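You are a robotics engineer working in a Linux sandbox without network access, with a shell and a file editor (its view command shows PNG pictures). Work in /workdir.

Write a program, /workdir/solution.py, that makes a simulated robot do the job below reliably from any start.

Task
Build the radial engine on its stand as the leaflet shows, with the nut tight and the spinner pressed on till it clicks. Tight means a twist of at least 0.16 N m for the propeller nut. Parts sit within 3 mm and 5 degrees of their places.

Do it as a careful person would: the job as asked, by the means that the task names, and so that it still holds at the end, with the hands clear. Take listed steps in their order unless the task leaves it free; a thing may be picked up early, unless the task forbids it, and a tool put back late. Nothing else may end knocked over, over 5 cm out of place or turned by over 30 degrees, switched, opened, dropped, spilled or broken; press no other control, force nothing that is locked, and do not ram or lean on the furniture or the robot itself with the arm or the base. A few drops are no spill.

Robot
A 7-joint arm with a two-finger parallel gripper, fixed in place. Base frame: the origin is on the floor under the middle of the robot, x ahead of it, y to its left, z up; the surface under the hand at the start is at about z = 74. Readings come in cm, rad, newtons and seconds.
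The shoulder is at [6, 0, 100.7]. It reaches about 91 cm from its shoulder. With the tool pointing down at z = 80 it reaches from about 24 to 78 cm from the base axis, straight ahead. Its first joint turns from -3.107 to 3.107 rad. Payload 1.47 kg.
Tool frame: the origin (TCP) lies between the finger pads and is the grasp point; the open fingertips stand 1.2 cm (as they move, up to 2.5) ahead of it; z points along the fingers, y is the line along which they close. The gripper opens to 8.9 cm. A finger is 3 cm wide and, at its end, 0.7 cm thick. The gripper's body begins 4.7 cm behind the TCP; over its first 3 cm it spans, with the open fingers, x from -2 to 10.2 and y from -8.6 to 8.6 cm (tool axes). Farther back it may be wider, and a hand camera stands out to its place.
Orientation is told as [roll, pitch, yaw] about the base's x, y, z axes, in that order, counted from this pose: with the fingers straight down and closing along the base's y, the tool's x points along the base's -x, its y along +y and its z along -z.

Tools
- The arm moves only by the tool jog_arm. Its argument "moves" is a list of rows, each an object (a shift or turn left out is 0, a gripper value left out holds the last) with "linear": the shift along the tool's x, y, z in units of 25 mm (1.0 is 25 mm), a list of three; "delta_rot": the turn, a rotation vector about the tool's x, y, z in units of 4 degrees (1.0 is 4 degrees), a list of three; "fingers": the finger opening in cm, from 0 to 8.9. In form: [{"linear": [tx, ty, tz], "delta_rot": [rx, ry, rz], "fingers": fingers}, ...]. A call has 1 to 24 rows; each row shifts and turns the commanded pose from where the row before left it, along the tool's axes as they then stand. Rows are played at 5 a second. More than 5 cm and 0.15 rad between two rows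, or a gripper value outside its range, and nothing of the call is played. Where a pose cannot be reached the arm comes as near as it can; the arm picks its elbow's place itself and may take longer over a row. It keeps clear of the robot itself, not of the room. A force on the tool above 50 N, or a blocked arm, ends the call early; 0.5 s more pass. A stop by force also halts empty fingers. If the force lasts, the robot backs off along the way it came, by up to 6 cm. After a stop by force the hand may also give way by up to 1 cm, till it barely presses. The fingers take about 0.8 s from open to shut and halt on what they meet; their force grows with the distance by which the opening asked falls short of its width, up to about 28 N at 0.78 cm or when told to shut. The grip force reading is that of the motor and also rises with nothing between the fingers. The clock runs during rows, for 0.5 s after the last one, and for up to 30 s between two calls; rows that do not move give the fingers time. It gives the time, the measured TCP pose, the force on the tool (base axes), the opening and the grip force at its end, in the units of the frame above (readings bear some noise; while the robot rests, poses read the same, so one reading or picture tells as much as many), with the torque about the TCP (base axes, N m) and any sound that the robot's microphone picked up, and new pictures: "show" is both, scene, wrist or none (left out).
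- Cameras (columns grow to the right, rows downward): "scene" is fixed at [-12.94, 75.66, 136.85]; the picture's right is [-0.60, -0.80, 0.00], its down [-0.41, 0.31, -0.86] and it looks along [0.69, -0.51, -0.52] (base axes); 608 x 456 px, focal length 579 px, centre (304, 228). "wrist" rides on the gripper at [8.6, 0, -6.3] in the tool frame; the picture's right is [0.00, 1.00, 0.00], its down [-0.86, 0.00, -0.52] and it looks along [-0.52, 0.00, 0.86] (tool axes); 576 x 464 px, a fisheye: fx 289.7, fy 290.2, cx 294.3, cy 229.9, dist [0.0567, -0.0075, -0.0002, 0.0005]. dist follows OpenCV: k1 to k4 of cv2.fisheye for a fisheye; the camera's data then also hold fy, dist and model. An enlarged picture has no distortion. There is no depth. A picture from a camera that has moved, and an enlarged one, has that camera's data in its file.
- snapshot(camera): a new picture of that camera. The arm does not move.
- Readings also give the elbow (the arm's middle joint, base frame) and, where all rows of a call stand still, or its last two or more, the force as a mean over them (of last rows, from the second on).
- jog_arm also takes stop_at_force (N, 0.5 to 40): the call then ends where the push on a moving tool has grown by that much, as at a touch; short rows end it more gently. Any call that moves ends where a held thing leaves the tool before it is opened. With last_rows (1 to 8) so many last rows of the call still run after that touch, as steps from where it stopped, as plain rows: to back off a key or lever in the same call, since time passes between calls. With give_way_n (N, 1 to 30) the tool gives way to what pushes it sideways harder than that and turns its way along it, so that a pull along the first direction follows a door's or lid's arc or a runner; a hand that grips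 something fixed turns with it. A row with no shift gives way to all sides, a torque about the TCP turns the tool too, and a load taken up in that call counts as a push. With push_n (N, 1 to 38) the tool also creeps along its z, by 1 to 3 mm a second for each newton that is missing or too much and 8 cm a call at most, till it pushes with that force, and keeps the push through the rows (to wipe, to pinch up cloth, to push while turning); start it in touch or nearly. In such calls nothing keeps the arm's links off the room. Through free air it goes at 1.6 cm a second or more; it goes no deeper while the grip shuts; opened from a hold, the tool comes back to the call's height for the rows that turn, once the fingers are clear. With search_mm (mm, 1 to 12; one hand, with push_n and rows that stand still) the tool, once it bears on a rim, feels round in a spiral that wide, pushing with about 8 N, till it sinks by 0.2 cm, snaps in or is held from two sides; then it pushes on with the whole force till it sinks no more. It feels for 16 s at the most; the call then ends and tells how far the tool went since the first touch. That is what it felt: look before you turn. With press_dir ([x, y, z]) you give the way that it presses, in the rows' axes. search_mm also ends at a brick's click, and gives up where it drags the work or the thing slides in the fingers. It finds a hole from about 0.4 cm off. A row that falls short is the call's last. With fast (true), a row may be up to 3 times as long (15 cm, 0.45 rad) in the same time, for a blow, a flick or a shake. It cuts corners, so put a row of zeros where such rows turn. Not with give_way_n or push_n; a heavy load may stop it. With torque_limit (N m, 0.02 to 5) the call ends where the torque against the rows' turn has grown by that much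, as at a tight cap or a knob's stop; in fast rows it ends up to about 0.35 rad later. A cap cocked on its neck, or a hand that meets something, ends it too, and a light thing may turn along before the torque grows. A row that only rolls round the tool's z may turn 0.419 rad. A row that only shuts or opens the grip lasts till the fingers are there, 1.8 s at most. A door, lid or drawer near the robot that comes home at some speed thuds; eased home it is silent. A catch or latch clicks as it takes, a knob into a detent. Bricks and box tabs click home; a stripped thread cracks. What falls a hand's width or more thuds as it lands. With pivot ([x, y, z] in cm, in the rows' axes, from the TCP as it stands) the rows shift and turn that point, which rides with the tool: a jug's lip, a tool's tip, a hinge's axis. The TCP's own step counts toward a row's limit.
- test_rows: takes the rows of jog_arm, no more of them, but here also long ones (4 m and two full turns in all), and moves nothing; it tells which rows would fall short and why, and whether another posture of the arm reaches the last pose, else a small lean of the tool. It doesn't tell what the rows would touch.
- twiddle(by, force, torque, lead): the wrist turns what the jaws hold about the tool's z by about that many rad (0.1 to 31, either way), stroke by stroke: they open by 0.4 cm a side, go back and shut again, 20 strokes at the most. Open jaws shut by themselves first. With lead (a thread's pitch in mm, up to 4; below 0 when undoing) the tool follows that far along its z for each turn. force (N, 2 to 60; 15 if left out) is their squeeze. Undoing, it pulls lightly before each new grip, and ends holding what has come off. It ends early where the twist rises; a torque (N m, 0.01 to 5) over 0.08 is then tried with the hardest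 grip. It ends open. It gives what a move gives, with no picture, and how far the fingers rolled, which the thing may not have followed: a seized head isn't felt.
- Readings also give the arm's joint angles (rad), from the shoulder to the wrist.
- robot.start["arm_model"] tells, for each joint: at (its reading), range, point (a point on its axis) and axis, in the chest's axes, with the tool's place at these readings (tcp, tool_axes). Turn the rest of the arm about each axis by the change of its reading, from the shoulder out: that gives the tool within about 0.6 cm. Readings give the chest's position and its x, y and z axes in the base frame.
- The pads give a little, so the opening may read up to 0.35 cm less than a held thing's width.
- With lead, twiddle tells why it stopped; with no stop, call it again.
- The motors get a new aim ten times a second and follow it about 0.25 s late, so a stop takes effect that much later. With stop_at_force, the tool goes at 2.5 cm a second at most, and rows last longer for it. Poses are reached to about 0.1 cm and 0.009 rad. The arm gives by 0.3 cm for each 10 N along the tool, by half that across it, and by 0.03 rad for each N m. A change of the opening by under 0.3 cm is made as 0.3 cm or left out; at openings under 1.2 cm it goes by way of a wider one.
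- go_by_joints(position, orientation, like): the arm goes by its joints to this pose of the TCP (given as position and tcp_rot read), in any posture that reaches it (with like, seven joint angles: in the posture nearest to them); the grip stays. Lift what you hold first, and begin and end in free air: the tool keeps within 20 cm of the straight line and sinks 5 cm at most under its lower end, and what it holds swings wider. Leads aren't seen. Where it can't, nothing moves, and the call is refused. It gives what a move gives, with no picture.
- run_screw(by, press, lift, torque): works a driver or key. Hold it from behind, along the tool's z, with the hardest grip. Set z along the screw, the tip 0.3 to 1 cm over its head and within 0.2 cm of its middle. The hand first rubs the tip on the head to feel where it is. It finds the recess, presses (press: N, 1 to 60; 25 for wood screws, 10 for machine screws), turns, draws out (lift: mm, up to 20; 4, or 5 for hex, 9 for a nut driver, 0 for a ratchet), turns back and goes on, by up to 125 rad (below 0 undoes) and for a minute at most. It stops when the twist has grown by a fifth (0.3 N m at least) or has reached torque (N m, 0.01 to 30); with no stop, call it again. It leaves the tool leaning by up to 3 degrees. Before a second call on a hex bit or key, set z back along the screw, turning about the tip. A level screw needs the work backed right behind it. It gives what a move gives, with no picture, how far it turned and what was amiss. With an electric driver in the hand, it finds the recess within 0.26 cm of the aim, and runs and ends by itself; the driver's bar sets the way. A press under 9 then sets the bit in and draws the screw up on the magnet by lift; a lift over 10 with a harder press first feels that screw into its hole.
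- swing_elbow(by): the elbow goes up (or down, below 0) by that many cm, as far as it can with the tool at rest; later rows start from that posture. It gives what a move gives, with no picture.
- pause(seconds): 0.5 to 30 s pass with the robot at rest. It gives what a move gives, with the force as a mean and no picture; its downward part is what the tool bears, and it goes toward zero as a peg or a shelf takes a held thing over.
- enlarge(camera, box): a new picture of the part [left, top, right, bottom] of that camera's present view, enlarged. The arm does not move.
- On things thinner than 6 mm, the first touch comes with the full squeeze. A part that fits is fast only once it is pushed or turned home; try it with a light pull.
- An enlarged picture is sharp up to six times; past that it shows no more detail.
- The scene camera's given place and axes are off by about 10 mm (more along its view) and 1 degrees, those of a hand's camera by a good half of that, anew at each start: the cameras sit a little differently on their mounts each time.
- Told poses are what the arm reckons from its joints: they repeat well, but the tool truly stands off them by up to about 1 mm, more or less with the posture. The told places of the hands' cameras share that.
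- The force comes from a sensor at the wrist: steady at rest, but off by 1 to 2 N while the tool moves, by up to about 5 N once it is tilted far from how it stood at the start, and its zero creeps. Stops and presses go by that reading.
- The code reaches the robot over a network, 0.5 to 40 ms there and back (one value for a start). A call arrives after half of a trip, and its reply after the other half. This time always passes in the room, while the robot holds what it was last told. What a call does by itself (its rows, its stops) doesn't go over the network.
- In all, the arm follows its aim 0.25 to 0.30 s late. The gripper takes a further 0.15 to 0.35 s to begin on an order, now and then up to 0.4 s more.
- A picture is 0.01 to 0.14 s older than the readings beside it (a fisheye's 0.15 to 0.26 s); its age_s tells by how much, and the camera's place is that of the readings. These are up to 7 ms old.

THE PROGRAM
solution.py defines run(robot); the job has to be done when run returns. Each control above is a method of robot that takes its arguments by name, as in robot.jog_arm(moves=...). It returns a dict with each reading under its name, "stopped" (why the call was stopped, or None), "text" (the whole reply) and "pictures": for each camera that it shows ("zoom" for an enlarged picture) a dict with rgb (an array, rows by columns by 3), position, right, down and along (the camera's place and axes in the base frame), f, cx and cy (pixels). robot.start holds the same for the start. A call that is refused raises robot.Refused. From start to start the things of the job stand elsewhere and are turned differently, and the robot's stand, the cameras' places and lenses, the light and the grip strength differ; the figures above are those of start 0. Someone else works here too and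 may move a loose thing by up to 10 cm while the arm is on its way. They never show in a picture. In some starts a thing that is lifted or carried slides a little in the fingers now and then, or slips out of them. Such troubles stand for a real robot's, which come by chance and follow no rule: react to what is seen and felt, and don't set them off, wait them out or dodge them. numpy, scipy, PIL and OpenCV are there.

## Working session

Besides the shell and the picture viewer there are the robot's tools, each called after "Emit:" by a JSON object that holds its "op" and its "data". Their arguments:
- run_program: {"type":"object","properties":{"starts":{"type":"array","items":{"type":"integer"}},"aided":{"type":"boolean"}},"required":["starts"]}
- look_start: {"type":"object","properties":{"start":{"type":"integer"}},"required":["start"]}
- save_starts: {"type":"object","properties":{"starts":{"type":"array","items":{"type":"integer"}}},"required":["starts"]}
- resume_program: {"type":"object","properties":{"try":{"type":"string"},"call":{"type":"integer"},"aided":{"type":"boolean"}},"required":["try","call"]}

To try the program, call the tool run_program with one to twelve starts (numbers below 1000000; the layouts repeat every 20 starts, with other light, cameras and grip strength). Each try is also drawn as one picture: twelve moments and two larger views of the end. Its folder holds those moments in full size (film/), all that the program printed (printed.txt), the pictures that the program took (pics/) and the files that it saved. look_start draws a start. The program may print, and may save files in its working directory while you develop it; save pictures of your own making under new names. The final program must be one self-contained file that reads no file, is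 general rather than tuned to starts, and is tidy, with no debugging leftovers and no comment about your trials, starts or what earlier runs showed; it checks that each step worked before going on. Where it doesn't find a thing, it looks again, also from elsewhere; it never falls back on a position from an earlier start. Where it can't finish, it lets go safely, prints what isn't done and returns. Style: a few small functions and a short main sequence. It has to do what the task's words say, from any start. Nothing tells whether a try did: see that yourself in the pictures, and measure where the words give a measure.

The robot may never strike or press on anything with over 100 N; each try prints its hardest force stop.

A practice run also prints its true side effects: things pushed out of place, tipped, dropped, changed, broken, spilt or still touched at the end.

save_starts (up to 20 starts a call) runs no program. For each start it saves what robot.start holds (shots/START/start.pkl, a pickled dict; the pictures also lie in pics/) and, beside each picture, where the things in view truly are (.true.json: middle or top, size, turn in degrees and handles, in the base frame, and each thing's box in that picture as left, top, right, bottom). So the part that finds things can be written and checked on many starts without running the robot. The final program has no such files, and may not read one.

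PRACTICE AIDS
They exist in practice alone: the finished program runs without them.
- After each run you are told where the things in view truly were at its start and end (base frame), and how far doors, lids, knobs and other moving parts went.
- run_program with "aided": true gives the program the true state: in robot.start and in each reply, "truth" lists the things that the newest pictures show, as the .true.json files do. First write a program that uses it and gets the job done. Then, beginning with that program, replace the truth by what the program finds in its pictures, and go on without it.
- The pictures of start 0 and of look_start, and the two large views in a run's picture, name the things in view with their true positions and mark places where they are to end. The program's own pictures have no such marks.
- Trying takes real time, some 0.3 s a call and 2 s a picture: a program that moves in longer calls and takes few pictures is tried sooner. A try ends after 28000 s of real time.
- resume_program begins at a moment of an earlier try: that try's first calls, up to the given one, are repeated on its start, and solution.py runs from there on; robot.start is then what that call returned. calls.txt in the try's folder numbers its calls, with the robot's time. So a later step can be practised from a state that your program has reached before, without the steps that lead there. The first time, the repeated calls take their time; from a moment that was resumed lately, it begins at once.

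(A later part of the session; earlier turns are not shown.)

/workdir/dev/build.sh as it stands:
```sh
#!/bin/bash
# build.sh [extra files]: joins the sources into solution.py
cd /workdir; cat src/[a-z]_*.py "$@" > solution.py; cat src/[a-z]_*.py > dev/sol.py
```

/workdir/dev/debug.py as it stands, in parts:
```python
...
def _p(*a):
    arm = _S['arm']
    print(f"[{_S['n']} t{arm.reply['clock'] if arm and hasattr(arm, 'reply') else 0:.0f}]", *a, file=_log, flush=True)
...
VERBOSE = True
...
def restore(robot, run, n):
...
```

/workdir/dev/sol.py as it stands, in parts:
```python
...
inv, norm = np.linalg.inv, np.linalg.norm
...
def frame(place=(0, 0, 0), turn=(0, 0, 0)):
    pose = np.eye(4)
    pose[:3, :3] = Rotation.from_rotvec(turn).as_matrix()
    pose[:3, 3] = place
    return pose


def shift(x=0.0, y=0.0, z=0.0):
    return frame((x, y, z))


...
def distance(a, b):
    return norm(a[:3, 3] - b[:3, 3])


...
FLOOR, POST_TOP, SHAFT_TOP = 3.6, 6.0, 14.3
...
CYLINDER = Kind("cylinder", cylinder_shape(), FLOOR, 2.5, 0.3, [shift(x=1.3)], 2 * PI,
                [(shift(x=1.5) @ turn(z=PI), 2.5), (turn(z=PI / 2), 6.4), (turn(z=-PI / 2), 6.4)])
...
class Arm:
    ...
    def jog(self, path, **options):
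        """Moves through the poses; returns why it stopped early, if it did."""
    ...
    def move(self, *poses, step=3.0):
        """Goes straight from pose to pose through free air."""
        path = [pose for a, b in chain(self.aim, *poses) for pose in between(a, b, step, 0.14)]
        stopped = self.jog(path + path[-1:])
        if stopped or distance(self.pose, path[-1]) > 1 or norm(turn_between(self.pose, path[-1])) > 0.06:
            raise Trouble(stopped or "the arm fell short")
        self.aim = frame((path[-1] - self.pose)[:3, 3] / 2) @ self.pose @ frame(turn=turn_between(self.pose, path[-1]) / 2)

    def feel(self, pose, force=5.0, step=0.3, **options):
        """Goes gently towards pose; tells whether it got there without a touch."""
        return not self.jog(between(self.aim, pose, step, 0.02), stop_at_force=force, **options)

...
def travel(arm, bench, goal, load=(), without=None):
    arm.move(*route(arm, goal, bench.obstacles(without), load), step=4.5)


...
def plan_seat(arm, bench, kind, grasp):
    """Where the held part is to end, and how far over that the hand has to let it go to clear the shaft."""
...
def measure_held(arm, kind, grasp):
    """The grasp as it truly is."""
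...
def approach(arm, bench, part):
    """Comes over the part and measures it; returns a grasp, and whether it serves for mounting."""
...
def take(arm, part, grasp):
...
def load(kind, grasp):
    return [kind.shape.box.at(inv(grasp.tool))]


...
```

```bash
cd /workdir && cat runs/016_start0/log.txt | cut -c1-260; cat runs/016_start0/printed.txt
```

```text
[106 t180]   fit cylinder q=0.84 d=[-0.07  0.23 -0.02] r(deg)=[ 0.   -0.   -4.79] err [-0.    0.12 -0.06] yaw -0.4 truetilt 0
[110 t187]     feel True left [ 0.   -0.    0.07] F [0.1, 0.3, 0.5] M [-0.07, 0.01, 0.01]
[112 t190] take (0.0s) cylinder post [ 0.35 63.59 80.21  1.25  0.    0.  ] w 2.52 q [ 0.61  0.78 -0.35  1.45  0.3   0.97  1.08] F [0.0, 0.3, -0.3]
[112 t190] plan_seat (0.0s) drop 0.00
[113 t192] MARK
[115 t194]   fit cylinder q=0.81 d=[ 0.04 -0.11  0.03] r(deg)=[ 0.18 -0.23 -0.8 ] err [ 0.05  0.06 -0.02] yaw -0.2 truetilt 0
[118 t198] plain (0, 0) sunk 0.94 t 2.4 start [0.05 0.03] end [0.04 0.02] rot [0. 0. 0.] F [0.1, 0.1, -0.1] None
[121 t201]   fit cylinder q=0.81 d=[-0.05 -0.05 -0.01] r(deg)=[-0.07  0.03  0.07] err [ 0.09  0.1  -0.03] yaw 0.7 truetilt 0
[124 t205] plain (0.12, 0) sunk 1.02 t 2.3 start [ 0.02 -0.01] end [ 0.05 -0.03] rot [ 0.   -0.11 -0.11] F [-1.6, 2.2, -0.1] None
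[127 t209]   fit cylinder q=0.81 d=[0.04 0.04 0.03] r(deg)=[0.04 0.03 0.07] err [0.04 0.13 0.03] yaw 0.7 truetilt 0
[130 t213] plain (-0.12, 0) sunk 0.95 t 2.4 start [-0.1   0.07] end [0.01 0.04] rot [0.11 0.   0.  ] F [2.3, -1.9, 0.8] None
[133 t216]   fit cylinder q=0.82 d=[0.03 0.03 0.01] r(deg)=[-0.12  0.06  0.02] err [ 0.08 -0.    0.  ] yaw 0.5 truetilt 0
[136 t221] plain (0, 0.12) sunk 0.99 t 2.3 start [-0.02 -0.15] end [ 0.05 -0.01] rot [-0.34 -0.17 -0.23] F [-2.8, -2.8, 1.8] None
[139 t224]   fit cylinder q=0.80 d=[-0.03 -0.01  0.01] r(deg)=[ 0.28  0.25 -0.06] err [0.11 0.11 0.  ] yaw -0.3 truetilt 0
[142 t228] plain (0, -0.12) sunk 0.89 t 2.4 start [-0.04  0.08] end [0.02 0.05] rot [ 0.   -0.    0.11] F [2.1, -0.9, 1.2] None
[145 t231]   fit cylinder q=0.84 d=[-0.04  0.01  0.02] r(deg)=[-0.03  0.56  0.15] err [ 0.    0.11 -0.02] yaw 0.7 truetilt 1
[148 t236] plain (0.25, 0) sunk 0.57 t 2.3 start [0.24 0.02] end [ 0.32 -0.04] rot [ 0.11 -0.52 -0.23] F [-1.1, -1.6, 7.7] None
[151 t239]   fit cylinder q=0.60 d=[-0.37 -0.03 -0.09] r(deg)=[ 0.3  -0.05  0.53] err [-0.22  0.44 -0.1 ] yaw 0.1 truetilt 6
[154 t243] plain (0, 0.25) sunk 0.57 t 2.3 start [-0.06 -0.25] end [ 0.02 -0.27] rot [ 0.17 -0.51 -0.18] F [-3.2, -1.0, 7.7] None
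[157 t246]   fit cylinder q=0.59 d=[ 0.06  0.   -0.09] r(deg)=[0.25 0.22 0.04] err [-0.19  0.4  -0.04] yaw -0.5 truetilt 7
[160 t252] give (0, 0) sunk 1.07 t 3.2 start [-0.06  0.01] end [-0.28 -0.03] rot [ 0.   -0.63 -0.01] F [-2.1, 3.1, 2.4] None
[163 t255]   fit cylinder q=0.63 d=[ 0.17  0.   -0.09] r(deg)=[-0.4  -0.18 -0.15] err [-0.11  0.31  0.06] yaw -0.4 truetilt 8
[166 t260] give (0.12, 0) sunk 0.54 t 3.1 start [ 0.16 -0.02] end [ 0.22 -0.04] rot [ 0.28 -1.26 -0.3 ] F [-0.4, -0.3, 7.1] None
[169 t263]   fit cylinder q=0.63 d=[ 0.09  0.01 -0.11] r(deg)=[-0.38  0.76 -0.16] err [-0.05  0.25  0.15] yaw 0.1 truetilt 9
[172 t268] give (-0.12, 0) sunk 1.06 t 3.2 start [-0.16 -0.02] end [-0.02  0.01] rot [ 0.11 -0.11 -0.  ] F [1.0, -0.9, 2.3] None
[175 t272]   fit cylinder q=0.66 d=[ 0.04  0.01 -0.04] r(deg)=[-0.05  0.46 -0.03] err [-0.02  0.21  0.16] yaw -0.3 truetilt 10
[178 t277] give (0, 0.12) sunk 0.95 t 3.1 start [-0.02 -0.13] end [ 0.07 -0.03] rot [-0.06  0.11  0.  ] F [0.3, -2.6, 1.3] None
[181 t280]   fit cylinder q=0.67 d=[ 0.04  0.   -0.03] r(deg)=[0.09 0.17 0.09] err [0.03 0.17 0.27] yaw -0.3 truetilt 11
[184 t285] give (0, -0.12) sunk 0.98 t 3.2 start [-0.13  0.1 ] end [0.12 0.04] rot [ 0.17 -0.29 -0.  ] F [2.2, -1.3, 1.1] None
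[187 t289]   fit cylinder q=0.66 d=[ 0.02  0.   -0.  ] r(deg)=[ 0.1  1.  -0.1] err [0.04 0.07 0.21] yaw -0.1 truetilt 11
[190 t294] give (0.25, 0) sunk 0.95 t 3.1 start [0.13 0.04] end [0.14 0.02] rot [ 0.05 -0.17 -0.06] F [-1.9, 2.2, 1.9] None
[193 t297]   fit cylinder q=0.65 d=[ 0.01  0.01 -0.01] r(deg)=[0.07 0.06 0.19] err [0.07 0.13 0.29] yaw -0.3 truetilt 12
[196 t302] give (0, 0.25) sunk 0.48 t 3.1 start [ 0.01 -0.25] end [ 0.14 -0.32] rot [ 0.05 -1.43 -0.19] F [-0.8, -0.2, 9.3] None
[199 t305]   fit cylinder q=0.60 d=[-0.12 -0.   -0.05] r(deg)=[-0.06 -0.1  -0.21] err [-0.01  0.17  0.27] yaw -0.0 truetilt 14
[202 t307]   STOP jog_arm stopped in row 8: it sank and bears again, or is held from two sides; the commanded pose is now the measured one [56.23, 14.51, 80.4] F [1.0, -0.5, 0.8]
[202 t307]   TEXT jog_arm the tool went since the first touch: [-0.17, -0.01, -0.57]
[202 t322] search (0, 0) sunk 1.61 t 15.2 start [-0.12  0.06] end [-0.12  0.14] rot [ 0.39 -1.09 -0.23] F [1.0, -0.5, 0.8] stopped in row 8: it sank and bears again, or is held from two sides; the commanded pose is now the measured one
[205 t326]   fit cylinder q=0.61 d=[0.38 0.   0.06] r(deg)=[-0.24  0.11  0.58] err [ 0.13 -0.02 -0.04] yaw 0.0 truetilt 21
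[208 t328]   STOP jog_arm stopped in row 8: it sank and bears again, or is held from two sides; the commanded pose is now the measured one [56.42, 14.71, 80.57] F [-0.6, -1.5, 0.2]
[208 t328]   TEXT jog_arm the tool went since the first touch: [0.13, -0.05, -0.62]
[208 t335] search (0.12, 0) sunk 1.52 t 7.4 start [ 0.02 -0.  ] end [ 0.23 -0.13] rot [-0.2  -0.11 -0.46] F [-0.6, -1.5, 0.2] stopped in row 8: it sank and bears again, or is held from two sides; the commanded pose is now the measured one
[211 t339]   fit cylinder q=0.56 d=[-0.19 -0.   -0.09] r(deg)=[ 0.26 -0.24 -0.37] err [-0.1   0.21 -0.07] yaw -0.8 truetilt 25
[214 t341]   STOP jog_arm stopped in row 8: it sank and bears again, or is held from two sides; the commanded pose is now the measured one [56.22, 14.61, 80.06] F [0.8, -0.4, 1.0]
[214 t341]   TEXT jog_arm the tool went since the first touch: [-0.05, -0.19, -0.79]
[214 t344] search (-0.12, 0) sunk 1.90 t 3.6 start [-0.28 -0.02] end [-0.01  0.09] rot [-0.08 -1.89  0.5 ] F [0.8, -0.4, 1.0] stopped in row 8: it sank and bears again, or is held from two sides; the commanded pose is now the measured one
[217 t348]   fit cylinder q=0.56 d=[ 0.03  0.02 -0.06] r(deg)=[-0.15 -0.27 -0.15] err [-0.03  0.21  0.01] yaw 0.2 truetilt 26
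[220 t350]   STOP jog_arm stopped in row 8: it sank and bears again, or is held from two sides; the commanded pose is now the measured one [56.16, 14.55, 80.01] F [0.5, -0.1, 1.2]
[220 t350]   TEXT jog_arm the tool went since the first touch: [-0.26, -0.25, -0.7]
[220 t356] search (0, 0.12) sunk 1.91 t 6.0 start [-0.09 -0.11] end [0.04 0.2 ] rot [ 0.12 -2.24  0.11] F [0.5, -0.1, 1.2] stopped in row 8: it sank and bears again, or is held from two sides; the commanded pose is now the measured one
[223 t360]   fit cylinder q=0.55 d=[-0.   -0.   -0.04] r(deg)=[-0.21  0.87  0.14] err [-0.05  0.2   0.04] yaw 0.5 truetilt 26
[226 t362]   TEXT jog_arm the tool went since the first touch: [-0.13, 0.1, -0.66]
[226 t380] search (0, -0.12) sunk 2.43 t 18.3 start [-0.17  0.11] end [-0.14  0.15] rot [ 0.11 -4.13  0.45] F [-6.5, 4.4, 8.3] None
[229 t384]   fit cylinder q=0.54 d=[ 0.18 -0.04  0.02] r(deg)=[-0.14  0.83 -0.16] err [-0.06  0.2  -0.19] yaw 0.6 truetilt 34
[232 t386]   STOP jog_arm stopped in row 8: it sank and bears again, or is held from two sides; the commanded pose is now the measured one [56.62, 13.99, 78.06] F [0.4, -0.9, 1.2]
[232 t386]   TEXT jog_arm the tool went since the first touch: [0.3, -0.65, -1.63]
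[232 t393] search (0.25, 0) sunk 3.83 t 7.7 start [ 0.05 -0.03] end [0.92 0.14] rot [ 0.34  0.05 -0.8 ] F [0.4, -0.9, 1.2] stopped in row 8: it sank and bears again, or is held from two sides; the commanded pose is now the measured one
[235 t398]   fit cylinder q=0.52 d=[-0.08  0.02  0.02] r(deg)=[-0.21  0.51  0.48] err [-0.12  0.31 -0.32] yaw -0.6 truetilt 37
[238 t400]   STOP jog_arm stopped in row 8: it sank and bears again, or is held from two sides; the commanded pose is now the measured one [56.16, 14.76, 79.36] F [0.4, 0.0, 1.6]
[238 t400]   TEXT jog_arm the tool went since the first touch: [-0.21, -0.32, -0.45]
[238 t411] search (0, 0.25) sunk 2.49 t 11.0 start [-0.28 -0.22] end [-0.05  0.04] rot [-0.04 -1.93 -4.14] F [0.4, 0.0, 1.6] stopped in row 8: it sank and bears again, or is held from two sides; the commanded pose is now the measured one
```

```bash
cd /workdir && cat runs/012_start0/log.txt | cut -c1-170 | sed -n 8,200p | grep -v "plan_seat\|take \|install\|CHECKP"
```

```text
[40 t79]   fit exhaust ring q=0.82 d=[-0.16  0.18  0.1 ] r(deg)=[-0. -0. -0.] err [0.03 0.16 0.07] yaw 0.0 truetilt 0
[44 t85]     feel True left [-0.05  0.03  0.01] F [0.1, -0.1, 0.3] M [0.01, 0.02, 0.01]
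[49 t93]   fit exhaust ring q=0.65 d=[ 0.13  0.04 -0.02] r(deg)=[-0.05 -0.15 -0.  ] err [-0.1   0.13  0.1 ] yaw 0.0 truetilt 1
[52 t97]     feel True left [-0.09  0.01 -0.02] F [0.0, 0.1, -0.1] M [-0.02, 0.04, 0.0]
[53 t101]     feel True left [ 0.01 -0.03 -0.07] F [0.1, 0.1, -0.3] M [-0.02, 0.04, 0.0]
[54 t103]     feel True left [-0.02  0.02  0.01] F [0.0, 0.2, -0.2] M [-0.04, 0.03, -0.01]
[55 t104]     feel True left [ 0.05 -0.02  0.23] F [-1.8, -0.6, 6.0] M [-0.11, 0.06, -0.02]
[55 t104] insert (0.2s) post [ 0.4  44.23 78.58 -1.62 -0.2   0.  ] w 1.36 q [-0.48  0.26  0.81  2.5  -0.55  0.3  -1.22] F [-1.8, -0.6, 6.0]
[61 t112]   fit exhaust ring q=0.62 d=[ 0.04 -0.1   0.08] r(deg)=[-0.37 -0.68  0.  ] err [-0.01  0.1   0.04] yaw 0.0 truetilt 0
[67 t123]   fit cam gear q=0.87 d=[-0.21  0.22 -0.  ] r(deg)=[0. 0. 0.] err [ 0.01  0.06 -0.04] yaw 0.0 truetilt 0
[71 t130]     feel True left [ 0.05 -0.01  0.02] F [0.2, 0.3, -0.1] M [-0.04, 0.02, 0.01]
[77 t141]   fit cam gear q=0.86 d=[-0.09  0.06  0.03] r(deg)=[-0.28  0.45  0.  ] err [-0.01  0.04 -0.03] yaw 0.0 truetilt 1
[80 t145]     feel False left [ 0.01 -0.02  0.47] F [0.0, -0.2, -0.3] M [-0.02, 0.06, 0.0]
[83 t148]   fit cam gear q=0.85 d=[ 0.01  0.02 -0.01] r(deg)=[ 0.   -0.13  0.  ] err [ 0.02  0.07 -0.07] yaw 0.0 truetilt 1
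[86 t152]     feel False left [ 0.01 -0.01  0.52] F [0.0, 0.0, 0.0] M [0.01, 0.0, 0.01]
[89 t155]   fit cam gear q=0.86 d=[-0.    0.02 -0.  ] r(deg)=[-0.03 -0.04  0.  ] err [ 0.03  0.12 -0.03] yaw 0.0 truetilt 1
[92 t159]     feel True left [-0.03 -0.03  0.02] F [0.9, -1.3, 0.4] M [-0.07, -0.04, 0.0]
[93 t162]     feel True left [ 0.03 -0.06 -0.01] F [1.6, -1.3, 0.0] M [-0.03, 0.04, 0.01]
[94 t164]     feel True left [0.01 0.01 0.02] F [0.3, -0.4, 0.0] M [0.01, 0.02, 0.01]
[95 t165]     feel True left [-0.01 -0.01  0.02] F [0.0, 0.0, -0.1] M [-0.01, 0.01, 0.0]
[95 t165] insert (0.7s) post [ 0.41 50.14 83.76 -1.42  0.   -0.01] w 1.68 q [ 0.43  0.28 -0.01  2.09 -0.    0.78 -1.42] F [0.0, 0.0, -0.1]
[101 t172]   fit cam gear q=0.83 d=[-0.04 -0.01  0.08] r(deg)=[-0.17 -0.01 -0.  ] err [-0.02  0.13  0.05] yaw 0.0 truetilt 0
[106 t180]   fit cylinder q=0.84 d=[-0.06  0.22 -0.02] r(deg)=[ 0.   -0.   -4.79] err [ 0.    0.11 -0.06] yaw -0.4 truetilt 0
[110 t187]     feel True left [0.01 0.02 0.04] F [-0.1, 0.0, 0.6] M [-0.01, -0.01, 0.01]
[115 t194]   fit cylinder q=0.82 d=[ 0.03 -0.1  -0.01] r(deg)=[ 0.1  -0.28 -0.81] err [0.07 0.1  0.02] yaw 0.4 truetilt 0
[118 t198]     feel True left [ 0.04 -0.01 -0.09] F [-0.1, 0.3, 0.2] M [-0.05, -0.02, 0.02]
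[119 t199]     feel True left [-0.01  0.03  0.03] F [0.1, 0.4, 0.2] M [-0.06, 0.0, 0.02]
[120 t200]     feel True left [0.02 0.   0.13] F [-0.6, -0.1, 2.2] M [0.03, 0.06, 0.03]
[120 t200] insert (0.1s) post [ 0.28 52.46 80.39  1.19  0.    0.01] w 2.52 q [ 0.7   0.44 -0.44  2.01  0.27  0.74  1.  ] F [-0.6, -0.1, 2.2]
[126 t207]   fit cylinder q=0.80 d=[-0.03  0.03 -0.07] r(deg)=[-0.19 -0.4  -0.01] err [ 0.01  0.16 -0.  ] yaw -0.3 truetilt 2
[131 t214]   fit cylinder q=0.84 d=[-0.11 -0.08 -0.02] r(deg)=[ 0.  -0.  -2.8] err [ 0.04  0.07 -0.06] yaw -0.4 truetilt 0
[135 t220]     feel True left [-0.08 -0.01  0.02] F [0.1, 0.3, 0.2] M [-0.06, 0.01, 0.02]
[140 t228]   fit cylinder q=0.82 d=[ 0.15 -0.08 -0.02] r(deg)=[-0.03  0.63 -0.65] err [ 0.03  0.15 -0.01] yaw -0.3 truetilt 1
[143 t232]     feel True left [ 0.02  0.   -0.03] F [0.3, 0.0, 0.0] M [-0.01, 0.0, 0.01]
[144 t234]     feel True left [-0.03  0.   -0.06] F [0.0, 0.5, -0.3] M [-0.08, -0.06, 0.01]
[145 t235]     feel True left [0.04 0.   0.12] F [0.1, -0.1, 0.4] M [-0.01, 0.01, 0.02]
[145 t235] insert (0.3s) post [ 0.36 56.66 80.35  0.37  0.   -0.01] w 2.52 q [ 0.25  0.53  0.13  1.81 -0.08  0.81  0.42] F [0.1, -0.1, 0.4]
[151 t242]   fit cylinder q=0.87 d=[ 0.01  0.04 -0.09] r(deg)=[0.04 1.91 0.  ] err [ 0.    0.19 -0.02] yaw 0.2 truetilt 2
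[155 t249]   fit cylinder q=0.84 d=[-0.1  -0.26 -0.01] r(deg)=[0.   0.   2.19] err [ 0.05  0.13 -0.04] yaw 0.4 truetilt 0
[159 t255]     feel True left [-0.05 -0.04  0.04] F [0.0, 0.3, 0.0] M [-0.04, 0.0, 0.02]
[164 t263]   fit cylinder q=0.83 d=[-0.02 -0.07 -0.  ] r(deg)=[ 0.26 -0.16 -0.32] err [ 0.03  0.1  -0.05] yaw 0.4 truetilt 0
[167 t267]     feel False left [ 0.03 -0.06  0.45] F [-0.3, -1.0, -0.3] M [-0.13, 0.03, 0.02]
[170 t270]   fit cylinder q=0.83 d=[-0.02  0.04 -0.  ] r(deg)=[ 0.04 -0.15  0.1 ] err [0.   0.11 0.01] yaw 0.3 truetilt 0
[173 t274]     feel False left [-0.03 -0.04  0.42] F [-0.7, -0.2, 0.3] M [-0.05, 0.03, 0.03]
[176 t276]   fit cylinder q=0.83 d=[-0.   -0.01  0.  ] r(deg)=[ 0.03  0.05 -0.08] err [0.07 0.05 0.01] yaw 0.6 truetilt 1
[179 t281]     feel True left [-0.04  0.02 -0.06] F [0.2, 0.7, 0.2] M [-0.05, 0.01, 0.01]
[180 t282]     feel True left [0.02 0.   0.06] F [0.4, 0.5, 0.1] M [-0.03, 0.04, 0.02]
[181 t283]     feel True left [-0.01  0.02  0.13] F [-0.9, -0.4, 2.5] M [0.11, -0.02, 0.04]
[181 t283] insert (0.4s) post [ 0.29 46.33 80.4   2.09 -0.01  0.  ] w 2.48 q [ 0.53  0.25 -0.24  2.25  0.1   0.66  2.02] F [-0.9, -0.4, 2.5]
[187 t290]   fit cylinder q=0.87 d=[-0.01 -0.06 -0.06] r(deg)=[ 1.58 -0.67  0.01] err [0.05 0.05 0.  ] yaw 0.3 truetilt 2
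[191 t297]   fit cylinder q=0.83 d=[ 0.29  0.29 -0.01] r(deg)=[-0.    0.    1.93] err [-0.02  0.14 -0.04] yaw 0.6 truetilt 0
[195 t303]     feel True left [0.   0.   0.01] F [-0.4, 0.4, -0.1] M [-0.07, -0.05, 0.01]
[200 t311]   fit cylinder q=0.80 d=[ 0.08  0.02 -0.03] r(deg)=[-0.08  0.15 -0.4 ] err [0.11 0.21 0.06] yaw 0.0 truetilt 0
[203 t315]     feel True left [ 0.06  0.04 -0.  ] F [0.1, 0.5, 0.2] M [-0.04, 0.0, 0.01]
[204 t317]     feel True left [-0.03 -0.01  0.03] F [0.2, 0.0, 0.2] M [-0.03, 0.01, 0.02]
[205 t318]     feel True left [0.01 0.03 0.13] F [-0.1, 0.1, 2.9] M [-0.08, 0.06, 0.01]
[205 t318] insert (0.3s) post [ 0.47 56.56 80.34 -0.42  0.   -0.01] w 2.52 q [ 0.62  0.53 -0.17  1.82  0.11  0.81 -0.49] F [-0.1, 0.1, 2.9]
[211 t325]   fit cylinder q=0.82 d=[-0.07 -0.05 -0.12] r(deg)=[ 0.17 -0.16 -0.06] err [-0.06  0.   -0.06] yaw 0.5 truetilt 2
[216 t334]   fit cylinder q=0.86 d=[-0.04  0.02 -0.01] r(deg)=[0.   0.   4.79] err [ 0.09  0.07 -0.04] yaw 0.6 truetilt 0
[220 t340]     feel True left [-0.03 -0.01  0.01] F [-0.3, 0.3, 0.6] M [-0.05, -0.04, 0.01]
[226 t352]   fit cylinder q=0.85 d=[ 0.2   0.05 -0.07] r(deg)=[ 0.22  0.36 -0.13] err [-0.01  0.14  0.08] yaw 0.2 truetilt 0
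[229 t357]     feel True left [ 0.    0.03 -0.02] F [-0.1, -0.2, 0.2] M [0.02, -0.01, 0.01]
[230 t358]     feel True left [-0.04 -0.02 -0.01] F [0.1, 1.2, 0.3] M [0.08, -0.01, 0.04]
[231 t359]     feel True left [0.06 0.02 0.12] F [-0.4, 1.2, 2.0] M [-0.09, 0.04, 0.0]
[231 t359] insert (0.3s) post [ 0.54 51.91 80.31 -1.24 -0.01 -0.01] w 2.48 q [ 0.48  0.39  0.07  2.04 -0.05  0.71 -1.2 ] F [-0.4, 1.2, 2.0]
[237 t366]   fit cylinder q=0.82 d=[ 0.01 -0.09 -0.14] r(deg)=[ 0.12 -0.06 -0.05] err [ 0.04 -0.03 -0.08] yaw -0.0 truetilt 2
[241 t373]   fit cylinder q=0.80 d=[ 0.05 -0.11 -0.02] r(deg)=[-0.    0.    6.17] err [-0.02  0.07 -0.05] yaw -0.0 truetilt 0
[245 t379]     feel True left [ 0.03 -0.02  0.12] F [0.2, 0.5, 0.9] M [-0.07, 0.04, 0.0]
[249 t388]     feel True left [-0.01 -0.04  0.09] F [0.4, 0.1, 2.6] M [0.05, 0.06, 0.02]
[251 t390] fetch (0.1s) post [ 0.74 57.54 84.27  0.63 -0.    0.2 ] w 8.03 q [ 1.06  0.42 -0.3   1.94 -0.01  0.65  0.69] F [0.0, -0.1, 0.1]
[255 t397]   fit cylinder q=0.85 d=[-0.    0.06 -0.01] r(deg)=[-0.    0.   -0.26] err [ 0.03  0.13 -0.05] yaw -0.1 truetilt 0
[259 t403]     feel True left [-0.03 -0.   -0.01] F [-0.2, -0.1, 0.2] M [0.02, -0.02, 0.0]
[264 t411]   fit cylinder q=0.85 d=[-0.01  0.09 -0.07] r(deg)=[ 0.15  0.19 -0.09] err [-0.06  0.15  0.03] yaw 0.3 truetilt 0
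[267 t415]     feel False left [-0.04  0.08  0.56] F [-1.0, -0.1, 0.8] M [-0.04, -0.01, 0.0]
[270 t418]   fit cylinder q=0.85 d=[0.01 0.05 0.  ] r(deg)=[-0.08  0.1   0.04] err [-0.02  0.2   0.04] yaw -0.2 truetilt 0
[273 t422]     feel False left [-0.01  0.06  0.52] F [-0.6, -0.1, 0.6] M [-0.01, 0.06, -0.01]
[276 t424]   fit cylinder q=0.85 d=[ 0.02 -0.04  0.01] r(deg)=[0.11 0.01 0.02] err [-0.07  0.09  0.09] yaw 0.3 truetilt 0
[279 t428]     feel False left [0.01 0.02 0.51] F [-0.3, -0.2, 0.1] M [-0.01, 0.06, -0.02]
[282 t431]   fit cylinder q=0.85 d=[0.   0.06 0.02] r(deg)=[-0.09 -0.05 -0.09] err [-0.04  0.12  0.1 ] yaw -0.4 truetilt 0
[285 t434]     feel False left [ 0.1  -0.01  0.85] F [0.4, 0.0, 1.1] M [-0.05, -0.02, 0.02]
[288 t437]   fit cylinder q=0.86 d=[-0.04 -0.03 -0.01] r(deg)=[-0.06  0.01 -0.05] err [-0.07  0.09  0.04] yaw -0.3 truetilt 0
[291 t441]     feel False left [-0.03  0.02  0.59] F [-0.8, -0.1, 0.5] M [-0.04, -0.02, -0.01]
[294 t444]   fit cylinder q=0.86 d=[0.01 0.01 0.01] r(deg)=[ 0.05  0.08 -0.01] err [-0.12  0.1   0.05] yaw -0.4 truetilt 0
[297 t448]     feel True left [-0.05  0.07 -0.02] F [-1.7, 1.5, 1.4] M [0.0, 0.12, -0.01]
[298 t449]     feel True left [0.01 0.01 0.03] F [-1.8, 1.5, 1.0] M [0.01, 0.1, -0.01]
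[299 t450]     feel True left [0.   0.02 0.13] F [-4.1, 1.2, 4.2] M [-0.11, 0.0, -0.07]
[299 t450] insert (0.5s) post [ 0.53 45.74 80.31 -2.17 -0.   -0.01] w 2.48 q [ 0.34  0.23  0.19  2.29 -0.08  0.62 -2.1 ] F [-4.1, 1.2, 4.2]
[305 t458]   fit cylinder q=0.82 d=[ 0.05 -0.08 -0.13] r(deg)=[0.01 0.08 0.01] err [ 0.07  0.05 -0.06] yaw 0.4 truetilt 2
[309 t465]   fit cylinder q=0.81 d=[-0.28  0.13 -0.01] r(deg)=[ 0.   -0.    2.56] err [ 0.02  0.1  -0.05] yaw 0.1 truetilt 0
[313 t471]     feel True left [-0.05 -0.07 -0.07] F [0.0, 0.5, 0.6] M [-0.12, 0.0, -0.01]
[317 t480]     feel False left [-0.06  0.05  0.02] F [0.5, 0.5, 0.8] M [-0.08, 0.08, 0.04]
[319 t483] fetch (0.1s) post [ 0.85 59.24 83.64 -0.68 -0.    0.55] w 8.03 q [ 0.35  0.44  0.48  2.08  0.6   0.31 -1.32] F [0.0, 0.1, -0.1]
[323 t489]   fit cylinder q=0.86 d=[ 0.03  0.05 -0.  ] r(deg)=[-0.   -0.    0.19] err [ 0.05  0.11 -0.04] yaw -0.2 truetilt 0
[327 t496]     feel True left [-0.02 -0.01  0.01] F [0.2, 0.4, 0.4] M [-0.06, 0.03, 0.01]
[332 t505]   fit cylinder q=0.83 d=[ 0.02  0.06 -0.06] r(deg)=[0.2  0.25 0.29] err [-0.04  0.08  0.06] yaw -0.4 truetilt 0
[335 t509]     feel False left [-0.07 -0.04  0.56] F [-0.3, 0.1, 0.3] M [-0.06, 0.02, 0.0]
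[338 t512]   fit cylinder q=0.83 d=[ 0.02 -0.03  0.01] r(deg)=[-0.08  0.06  0.01] err [-0.01  0.01  0.12] yaw -0.4 truetilt 0
[341 t515]     feel False left [-0.03 -0.01  0.66] F [0.1, 0.2, 0.4] M [-0.11, 0.09, -0.01]
[344 t518]   fit cylinder q=0.82 d=[-0.    0.01 -0.02] r(deg)=[-0.06 -0.11 -0.04] err [-0.04  0.09  0.09] yaw 0.2 truetilt 0
[347 t522]     feel True left [-0.    0.01 -0.02] F [-0.2, 0.6, -0.2] M [-0.11, -0.03, 0.01]
[348 t524]     feel True left [ 0.01 -0.01 -0.01] F [0.0, 0.2, 0.4] M [-0.04, 0.01, 0.02]
[349 t525]     feel False left [-0.01  0.02  0.21] F [-0.1, 0.3, 0.7] M [-0.06, 0.01, 0.0]
[349 t525] insert (0.4s) post [ 0.41 43.12 80.39  3.09 -0.   -0.  ] w 2.48 q [-0.96  0.8   1.41  2.31 -1.02  0.99 -2.49] F [-0.1, 0.3, 0.7]
[355 t532]   fit cylinder q=0.87 d=[-0.02 -0.01 -0.05] r(deg)=[ 0.5  -2.02  0.02] err [0.02 0.11 0.02] yaw -0.1 truetilt 2
[360 t544]   fit nose case q=0.84 d=[-0.25  0.19  0.06] r(deg)=[ 0. -0. -0.] err [0.05 0.14 0.02] yaw 0.0 truetilt 0
[364 t550]     feel True left [-0.04 -0.08 -0.01] F [0.0, 0.3, 0.4] M [-0.06, 0.0, 0.02]
[369 t560]   fit nose case q=0.88 d=[ 0.01 -0.07 -0.05] r(deg)=[ 0.28 -0.32  0.  ] err [ 0.03  0.09 -0.04] yaw 0.0 truetilt 0
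[372 t564]     feel True left [-0.02 -0.01 -0.01] F [-0.4, 0.2, 0.0] M [-0.03, -0.04, 0.01]
[373 t567]     feel True left [-0.02 -0.05 -0.04] F [0.3, 0.5, 0.3] M [-0.05, 0.02, 0.01]
[374 t568]     feel True left [ 0.03  0.03 -0.01] F [0.4, 0.4, -0.1] M [-0.08, 0.07, 0.0]
[375 t570]     feel True left [-0.01 -0.02  0.03] F [0.1, 0.3, -0.3] M [-0.03, -0.01, 0.01]
[375 t570] insert (0.5s) post [ 0.41 50.13 83.74  1.46 -0.    0.  ] w 4.0 q [-2.13 -0.34  2.51  2.08  0.27  0.81  1.27] F [0.1, 0.3, -0.3]
[381 t577]   fit nose case q=0.79 d=[-0.   -0.04  0.12] r(deg)=[ 0.35  0.17 -0.  ] err [0.02 0.09 0.09] yaw 0.0 truetilt 0
[386 t588]   fit ignition ring q=0.80 d=[ 0.12 -0.05 -0.01] r(deg)=[-0.  0. -0.] err [ 0.04  0.14 -0.04] yaw 0.0 truetilt 0
[390 t594]     feel True left [0.09 0.03 0.01] F [0.2, 0.4, 0.3] M [-0.06, 0.04, 0.0]
[395 t604]   fit ignition ring q=0.74 d=[ 0.05 -0.1   0.04] r(deg)=[-0.08  0.23  0.  ] err [0.07 0.07 0.05] yaw 0.0 truetilt 0
[398 t608]     feel True left [-0.06 -0.04 -0.09] F [0.3, 0.6, 0.3] M [-0.09, 0.06, 0.01]
[399 t610]     feel True left [ 0.02  0.01 -0.05] F [0.4, 0.4, 0.7] M [-0.06, 0.08, 0.01]
[400 t612]     feel True left [0.02 0.01 0.07] F [0.2, 0.5, 0.5] M [-0.08, 0.04, 0.0]
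[401 t614]     feel True left [-0.05 -0.02 -0.08] F [0.6, 0.8, 0.7] M [-0.12, 0.09, 0.0]
[401 t614] insert (0.6s) post [ 0.41 50.05 83.61  1.45 -0.   -0.  ] w 5.56 q [ 0.43  0.28 -0.02  2.09  0.01  0.78  1.45] F [0.6, 0.8, 0.7]
[407 t620]   fit ignition ring q=0.62 d=[-0.06 -0.07  0.05] r(deg)=[-0.09 -0.23  0.  ] err [0.06 0.07 0.01] yaw 0.0 truetilt 0
[412 t628]   fit drive washer q=0.71 d=[-0.04  0.07 -0.  ] r(deg)=[-0.  0.  0.] err [ 0.09  0.15 -0.04] yaw 0.0 truetilt 0
[416 t634]     feel True left [-0.05 -0.03 -0.01] F [-0.3, 1.1, 0.6] M [-0.17, -0.04, 0.01]
[422 t646]   fit drive washer q=0.82 d=[ 0.02 -0.09 -0.01] r(deg)=[-0.14  0.31  0.  ] err [ 0.04  0.08 -0.  ] yaw 0.0 truetilt 0
[425 t650]     feel True left [ 0.01  0.01 -0.08] F [-0.3, 0.6, 0.2] M [-0.1, -0.01, 0.0]
[426 t651]     feel True left [-0.02 -0.01 -0.02] F [0.3, 0.3, 0.3] M [-0.05, 0.06, 0.0]
[427 t653]     feel True left [0.01 0.03 0.06] F [0.0, 0.3, 0.3] M [-0.04, 0.02, 0.01]
[428 t654]     feel True left [0.   0.   0.12] F [-1.3, -0.2, 3.2] M [-0.09, 0.01, 0.0]
[428 t654] insert (0.3s) post [ 0.41 50.18 85.66  1.46  0.   -0.01] w 2.72 q [ 0.44  0.24 -0.03  2.08  0.02  0.82  1.44] F [-1.3, -0.2, 3.2]
[434 t661]   fit drive washer q=0.73 d=[0.05 0.   0.08] r(deg)=[-0.64 -0.58 -0.  ] err [0.08 0.14 0.04] yaw 0.0 truetilt 0
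[438 t667]   fit propeller q=0.77 d=[ 0.18 -0.04 -0.01] r(deg)=[ 0.   -0.   -0.27] err [0.01 0.14 0.01] yaw 0.8 truetilt 0
[442 t673]     feel True left [-0.06  0.    0.02] F [-0.1, 0.5, 0.3] M [-0.08, 0.01, -0.01]
[447 t681]   fit propeller q=0.76 d=[-0.2  -0.09  0.03] r(deg)=[ 0.04 -0.25 -0.8 ] err [ 0.03  0.22 -0.07] yaw 1.0 truetilt 0
[450 t685]     feel True left [0.03 0.11 0.04] F [0.9, 3.6, 1.0] M [-0.05, 0.02, 0.0]
[451 t687]     feel True left [ 0.02 -0.02  0.03] F [0.0, 3.4, 1.5] M [-0.02, -0.04, 0.01]
[452 t688]     feel True left [-0.02  0.04 -0.05] F [0.8, 4.0, 1.5] M [-0.03, -0.01, 0.0]
[453 t690]     feel True left [-0.01  0.    0.05] F [0.7, 4.0, 1.6] M [-0.04, 0.03, 0.0]
[453 t690] insert (0.4s) post [ 0.41 50.14 86.63  1.99 -0.    0.  ] w 2.6 q [ 0.53  0.23 -0.12  2.06  0.04  0.85  1.97] F [0.7, 4.0, 1.6]
[459 t697]   fit propeller q=0.70 d=[ 0.02  0.03 -0.07] r(deg)=[ 0.52 -0.14 -0.15] err [ 0.04  0.17 -0.06] yaw 0.9 truetilt 0
```

```bash
cd /workdir && cat dev/e6.py dev/e7.py | head -90; cat runs/009_start0/printed.txt runs/010_start0/printed.txt runs/011_start0/printed.txt | cut -c1-200 | head -120
```

```text
def run(robot):
    np.set_printoptions(suppress=True,linewidth=200)
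    a=Arm(robot); sc=robot.start['pictures']['scene']
    print(robot.start.keys())
    r=a.joints(a.p,a.R,like=[-0.36,-0.3,0,1.2,0,1.5,2.6]); a.show('same'); print(r['text'])
    along=np.array(sc['along']); C=np.array(sc['position'])+58*along
    R=np.array([along,-np.array(sc['right']),np.array(sc['down'])]).T
    if np.linalg.det(R)<0: R[:,1]*=-1
    R=Rot.from_matrix(R).as_matrix()
    az=np.arctan2(C[1],C[0]-6)
    r=a.joints(C,R,like=[az,0,0,1.2,0,1.2,1.5]); a.show('front')
    for w in (8.9,5.6,3.4,1.4):
        a.grip(w,still=6); a.show()
        zoom(a,sc,C-R[:,2]*3,11,'scene')
    for w in (1.4,):
        zoom(a,sc,C-R[:,2]*10,20,'scene')
    r=a.joints([50,0,100],down(0),like=[0,0,0,1.2,0,1.2,2.9]); a.show('in')
    a.move([50,0,98],still=3); a.show()
    a.move([50,0,96],still=3); a.show()
    r=a.joints([50,0,100],down(0),like=[0,0,0,1.2,0,1.2,-2.9]); a.show('in2')
    r=a.joints([50,0,100],down(np.pi),like=[0,0,0,1.2,0,1.2,0]); a.show('out')
    r=a.joints([40,30,100],down(np.pi),like=[0.7,0,0,1.2,0,1.2,0.7]); a.show('out')
    a.move([50,0,100],down(np.pi),still=3); a.show()
    a.take(robot.swing_elbow(by=10)); a.show('swing'); print(a.r['text'])
def run(robot):
    np.set_printoptions(suppress=True,linewidth=200)
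    a=Arm(robot); out=open('log.txt','w')
    def sh(tag): print(tag,'err',(a.p-a.cp).round(2),'r',(lg(a.R@a.cR.T)*1000).round(0),'q',((a.q-q0)*1000).round(0),file=out)
    R=down(np.pi/2)
    a.joints([56,0,100],R,like=[0,0.2,0,1.8,0,1.0,1.57]); a.move([56,0,95],still=3); q0=a.q.copy(); sh('0')
    for d in [(0,1,0)]*7+[(0,-1,0)]*8+[(1,0,0)]*7+[(-1,0,0)]*8:
        a.move(a.cp+0.03*np.array(d),still=2); sh(str(d))
    for k in range(8): a.move(a.cp+[0,0,-0.2],still=0); sh('down')
    for k in range(3):
        p=a.cp.copy(); a.move(p+[0,0,1.5]); a.move(p,step=0.4); sh('again')
    a.take(robot.pause(seconds=1)); sh('pause'); a.take(robot.pause(seconds=5)); sh('pause')
Traceback (most recent call last):
  File "solution.py", line 1090, in run
    install(arm, bench, kind)
    ~~~~~~~^^^^^^^^^^^^^^^^^^
  File "solution.py", line 1139, in g
    try: r = f(*a, **k)
             ~^^^^^^^^^
  File "solution.py", line 1068, in install
    grasp, direct = approach(arm, bench, part)
                    ~~~~~~~~^^^^^^^^^^^^^^^^^^
  File "solution.py", line 1002, in approach
    measure_loose(arm, bench, part)
    ~~~~~~~~~~~~~^^^^^^^^^^^^^^^^^^
  File "solution.py", line 964, in measure_loose
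    raise Trouble(f"no {part.kind.name} where it was expected")
<run_path>.Trouble: no cam gear where it was expected
the cylinder does not go in
Traceback (most recent call last):
  File "solution.py", line 1103, in run
    persist(arm, bench, kind)
    ~~~~~~~^^^^^^^^^^^^^^^^^^
  File "solution.py", line 1086, in persist
    return install(arm, bench, kind)
  File "solution.py", line 1152, in g
    try: r = f(*a, **k)
             ~^^^^^^^^^
  File "solution.py", line 1074, in install
    seat, grasp = insert(arm, bench, kind, grasp)
                  ~~~~~~^^^^^^^^^^^^^^^^^^^^^^^^^
  File "solution.py", line 1152, in g
    try: r = f(*a, **k)
             ~^^^^^^^^^
  File "solution.py", line 1056, in insert
    raise Trouble(f"the {kind.name} does not go in")
<run_path>.Trouble: the cylinder does not go in
```

```bash
cd /workdir && cat > dev/x4.py <<'EOF'
def run(robot):
    global VERBOSE
    arm, bench = restore(robot, '012', 101)
    kind = CYLINDER
    parts = [part for part in bench.loose if part.kind is kind]
    part = min(parts, key=lambda part: distance(part.pose, bench.stand))
    grasp, direct = approach(arm, bench, part)
    take(arm, part, grasp); bench.loose.remove(part)
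    seat, drop = plan_seat(arm, bench, kind, grasp)
    rim = POST_TOP - kind.seat
    over = lambda h: shift(z=h) @ seat @ grasp.tool
    h = lambda: (arm.pose @ inv(grasp.tool))[2, 3] - seat[2, 3]
    travel(arm, bench, over(rim + 1.3), load(kind, grasp))
    _p('MARK'); VERBOSE = False
    for mode in ('again', 'profile'):
      for nudge in ((0, 0), (0.1, 0), (-0.1, 0), (0, 0.1), (0, -0.1), (0.16, 0), (-0.16, 0), (0, 0.16), (0, -0.16), (0.22, 0), (-0.22, 0), (0, 0.22), (0, -0.22)) if mode == 'again' else ((0.13, 0), (-0.13, 0), (0, 0.13)):
        grasp = measure_held(arm, kind, grasp)
        aside = frame(seat[:3, :2] @ nudge)
        arm.move(aside @ over(rim + 0.7))
        arm.move(aside @ over(rim + 0.3))
        off = lambda: (seat[:3, :2].T @ (arm.pose - over(h()))[:3, 3])
        _p(mode, nudge, 'start', off())
        if mode == 'again':
            for k in range(4):
                ok = arm.feel(shift(z=rim - 0.9 - h()) @ arm.aim, 5, 0.15)
                _p(f'     sunk {rim - h():.2f}', off(), ok, 'F', seat[:3, :3].T @ arm.reply['force'])
                if ok: break
        else:
            for k in range(8):
                goal = shift(z=-0.13) @ arm.aim
                arm.jog([goal, goal]); 
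                F = seat[:3, :3].T @ arm.reply['force']
                _p(f'     sunk {rim - h():.2f}', off(), 'F', F)
                if F[2] > 6: break
        arm.move(shift(z=rim - h() + 0.5) @ arm.aim, over(rim + 1.3), step=0.5)
EOF
bash dev/build.sh dev/debug.py dev/x4.py
```

```text
(no output)
```

Emit:
{"op": "resume_program", "data": {"try": "runs/012_start0", "call": 101, "aided": true}}

```text
start 0: the program ran to its end; ended at 339 s after 141 calls; force stops 0; side effects: rad jug2 is still touched; picture: runs/017_start0/film.png
truly, at the start (base frame, cm): exhaust ring middle [55.4, 3.5, 74.7], turned -147.0 degrees; cam gear middle [39.0, -16.2, 75.7], turned -39.0 degrees; nose case middle [40.3, -3.1, 75.5], turned 31.0 degrees; ignition ring middle [65.3, -12.5, 74.5], turned -83.0 degrees; drive washer middle [57.9, -17.6, 74.5], turned 101.0 degrees; two-blade propeller middle [54.7, 44.9, 74.6], turned -74.0 degrees; pressure washer middle [53.4, -19.2, 74.4], turned -92.0 degrees; engine cylinder middle [40.9, 7.2, 75.2], turned 14.0 degrees; engine cylinder middle [64.9, 22.6, 75.2], turned -51.0 degrees; engine cylinder middle [42.8, 31.7, 75.2], turned -49.0 degrees; engine cylinder middle [39.2, 44.2, 75.2], turned -80.0 degrees; engine cylinder middle [64.0, 31.5, 75.2], turned -120.0 degrees; engine cylinder middle [54.8, 62.3, 75.2], turned 178.0 degrees; engine cylinder middle [62.8, 46.5, 75.2], turned 94.0 degrees; propeller nut middle [46.6, -14.4, 74.5], turned -58.0 degrees; spinner middle [40.5, 21.8, 75.4], turned -78.0 degrees
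truly, at the end (base frame, cm): exhaust ring middle [52.0, 19.9, 76.3], turned -120.0 degrees; cam gear middle [52.0, 20.0, 79.3], turned 2.0 degrees; nose case middle [40.3, -3.1, 75.5], turned 31.0 degrees; ignition ring middle [65.3, -12.5, 74.5], turned -83.0 degrees; drive washer middle [57.9, -17.6, 74.5], turned 101.0 degrees; two-blade propeller middle [54.7, 44.9, 74.6], turned -74.0 degrees; pressure washer middle [53.4, -19.2, 74.4], turned -92.0 degrees; engine cylinder middle [40.9, 7.2, 75.2], turned 14.0 degrees; engine cylinder middle [55.6, 15.6, 82.2], turned -51.0 degrees; engine cylinder middle [42.8, 31.7, 75.2], turned -49.0 degrees; engine cylinder middle [39.2, 44.2, 75.2], turned -80.0 degrees; engine cylinder middle [64.0, 31.5, 75.2], turned -120.0 degrees; engine cylinder middle [54.8, 62.3, 75.2], turned 178.0 degrees; engine cylinder middle [62.8, 46.5, 75.2], turned 94.0 degrees; propeller nut middle [46.6, -14.4, 74.5], turned -58.0 degrees; spinner middle [40.5, 21.8, 75.4], turned -78.0 degrees
```

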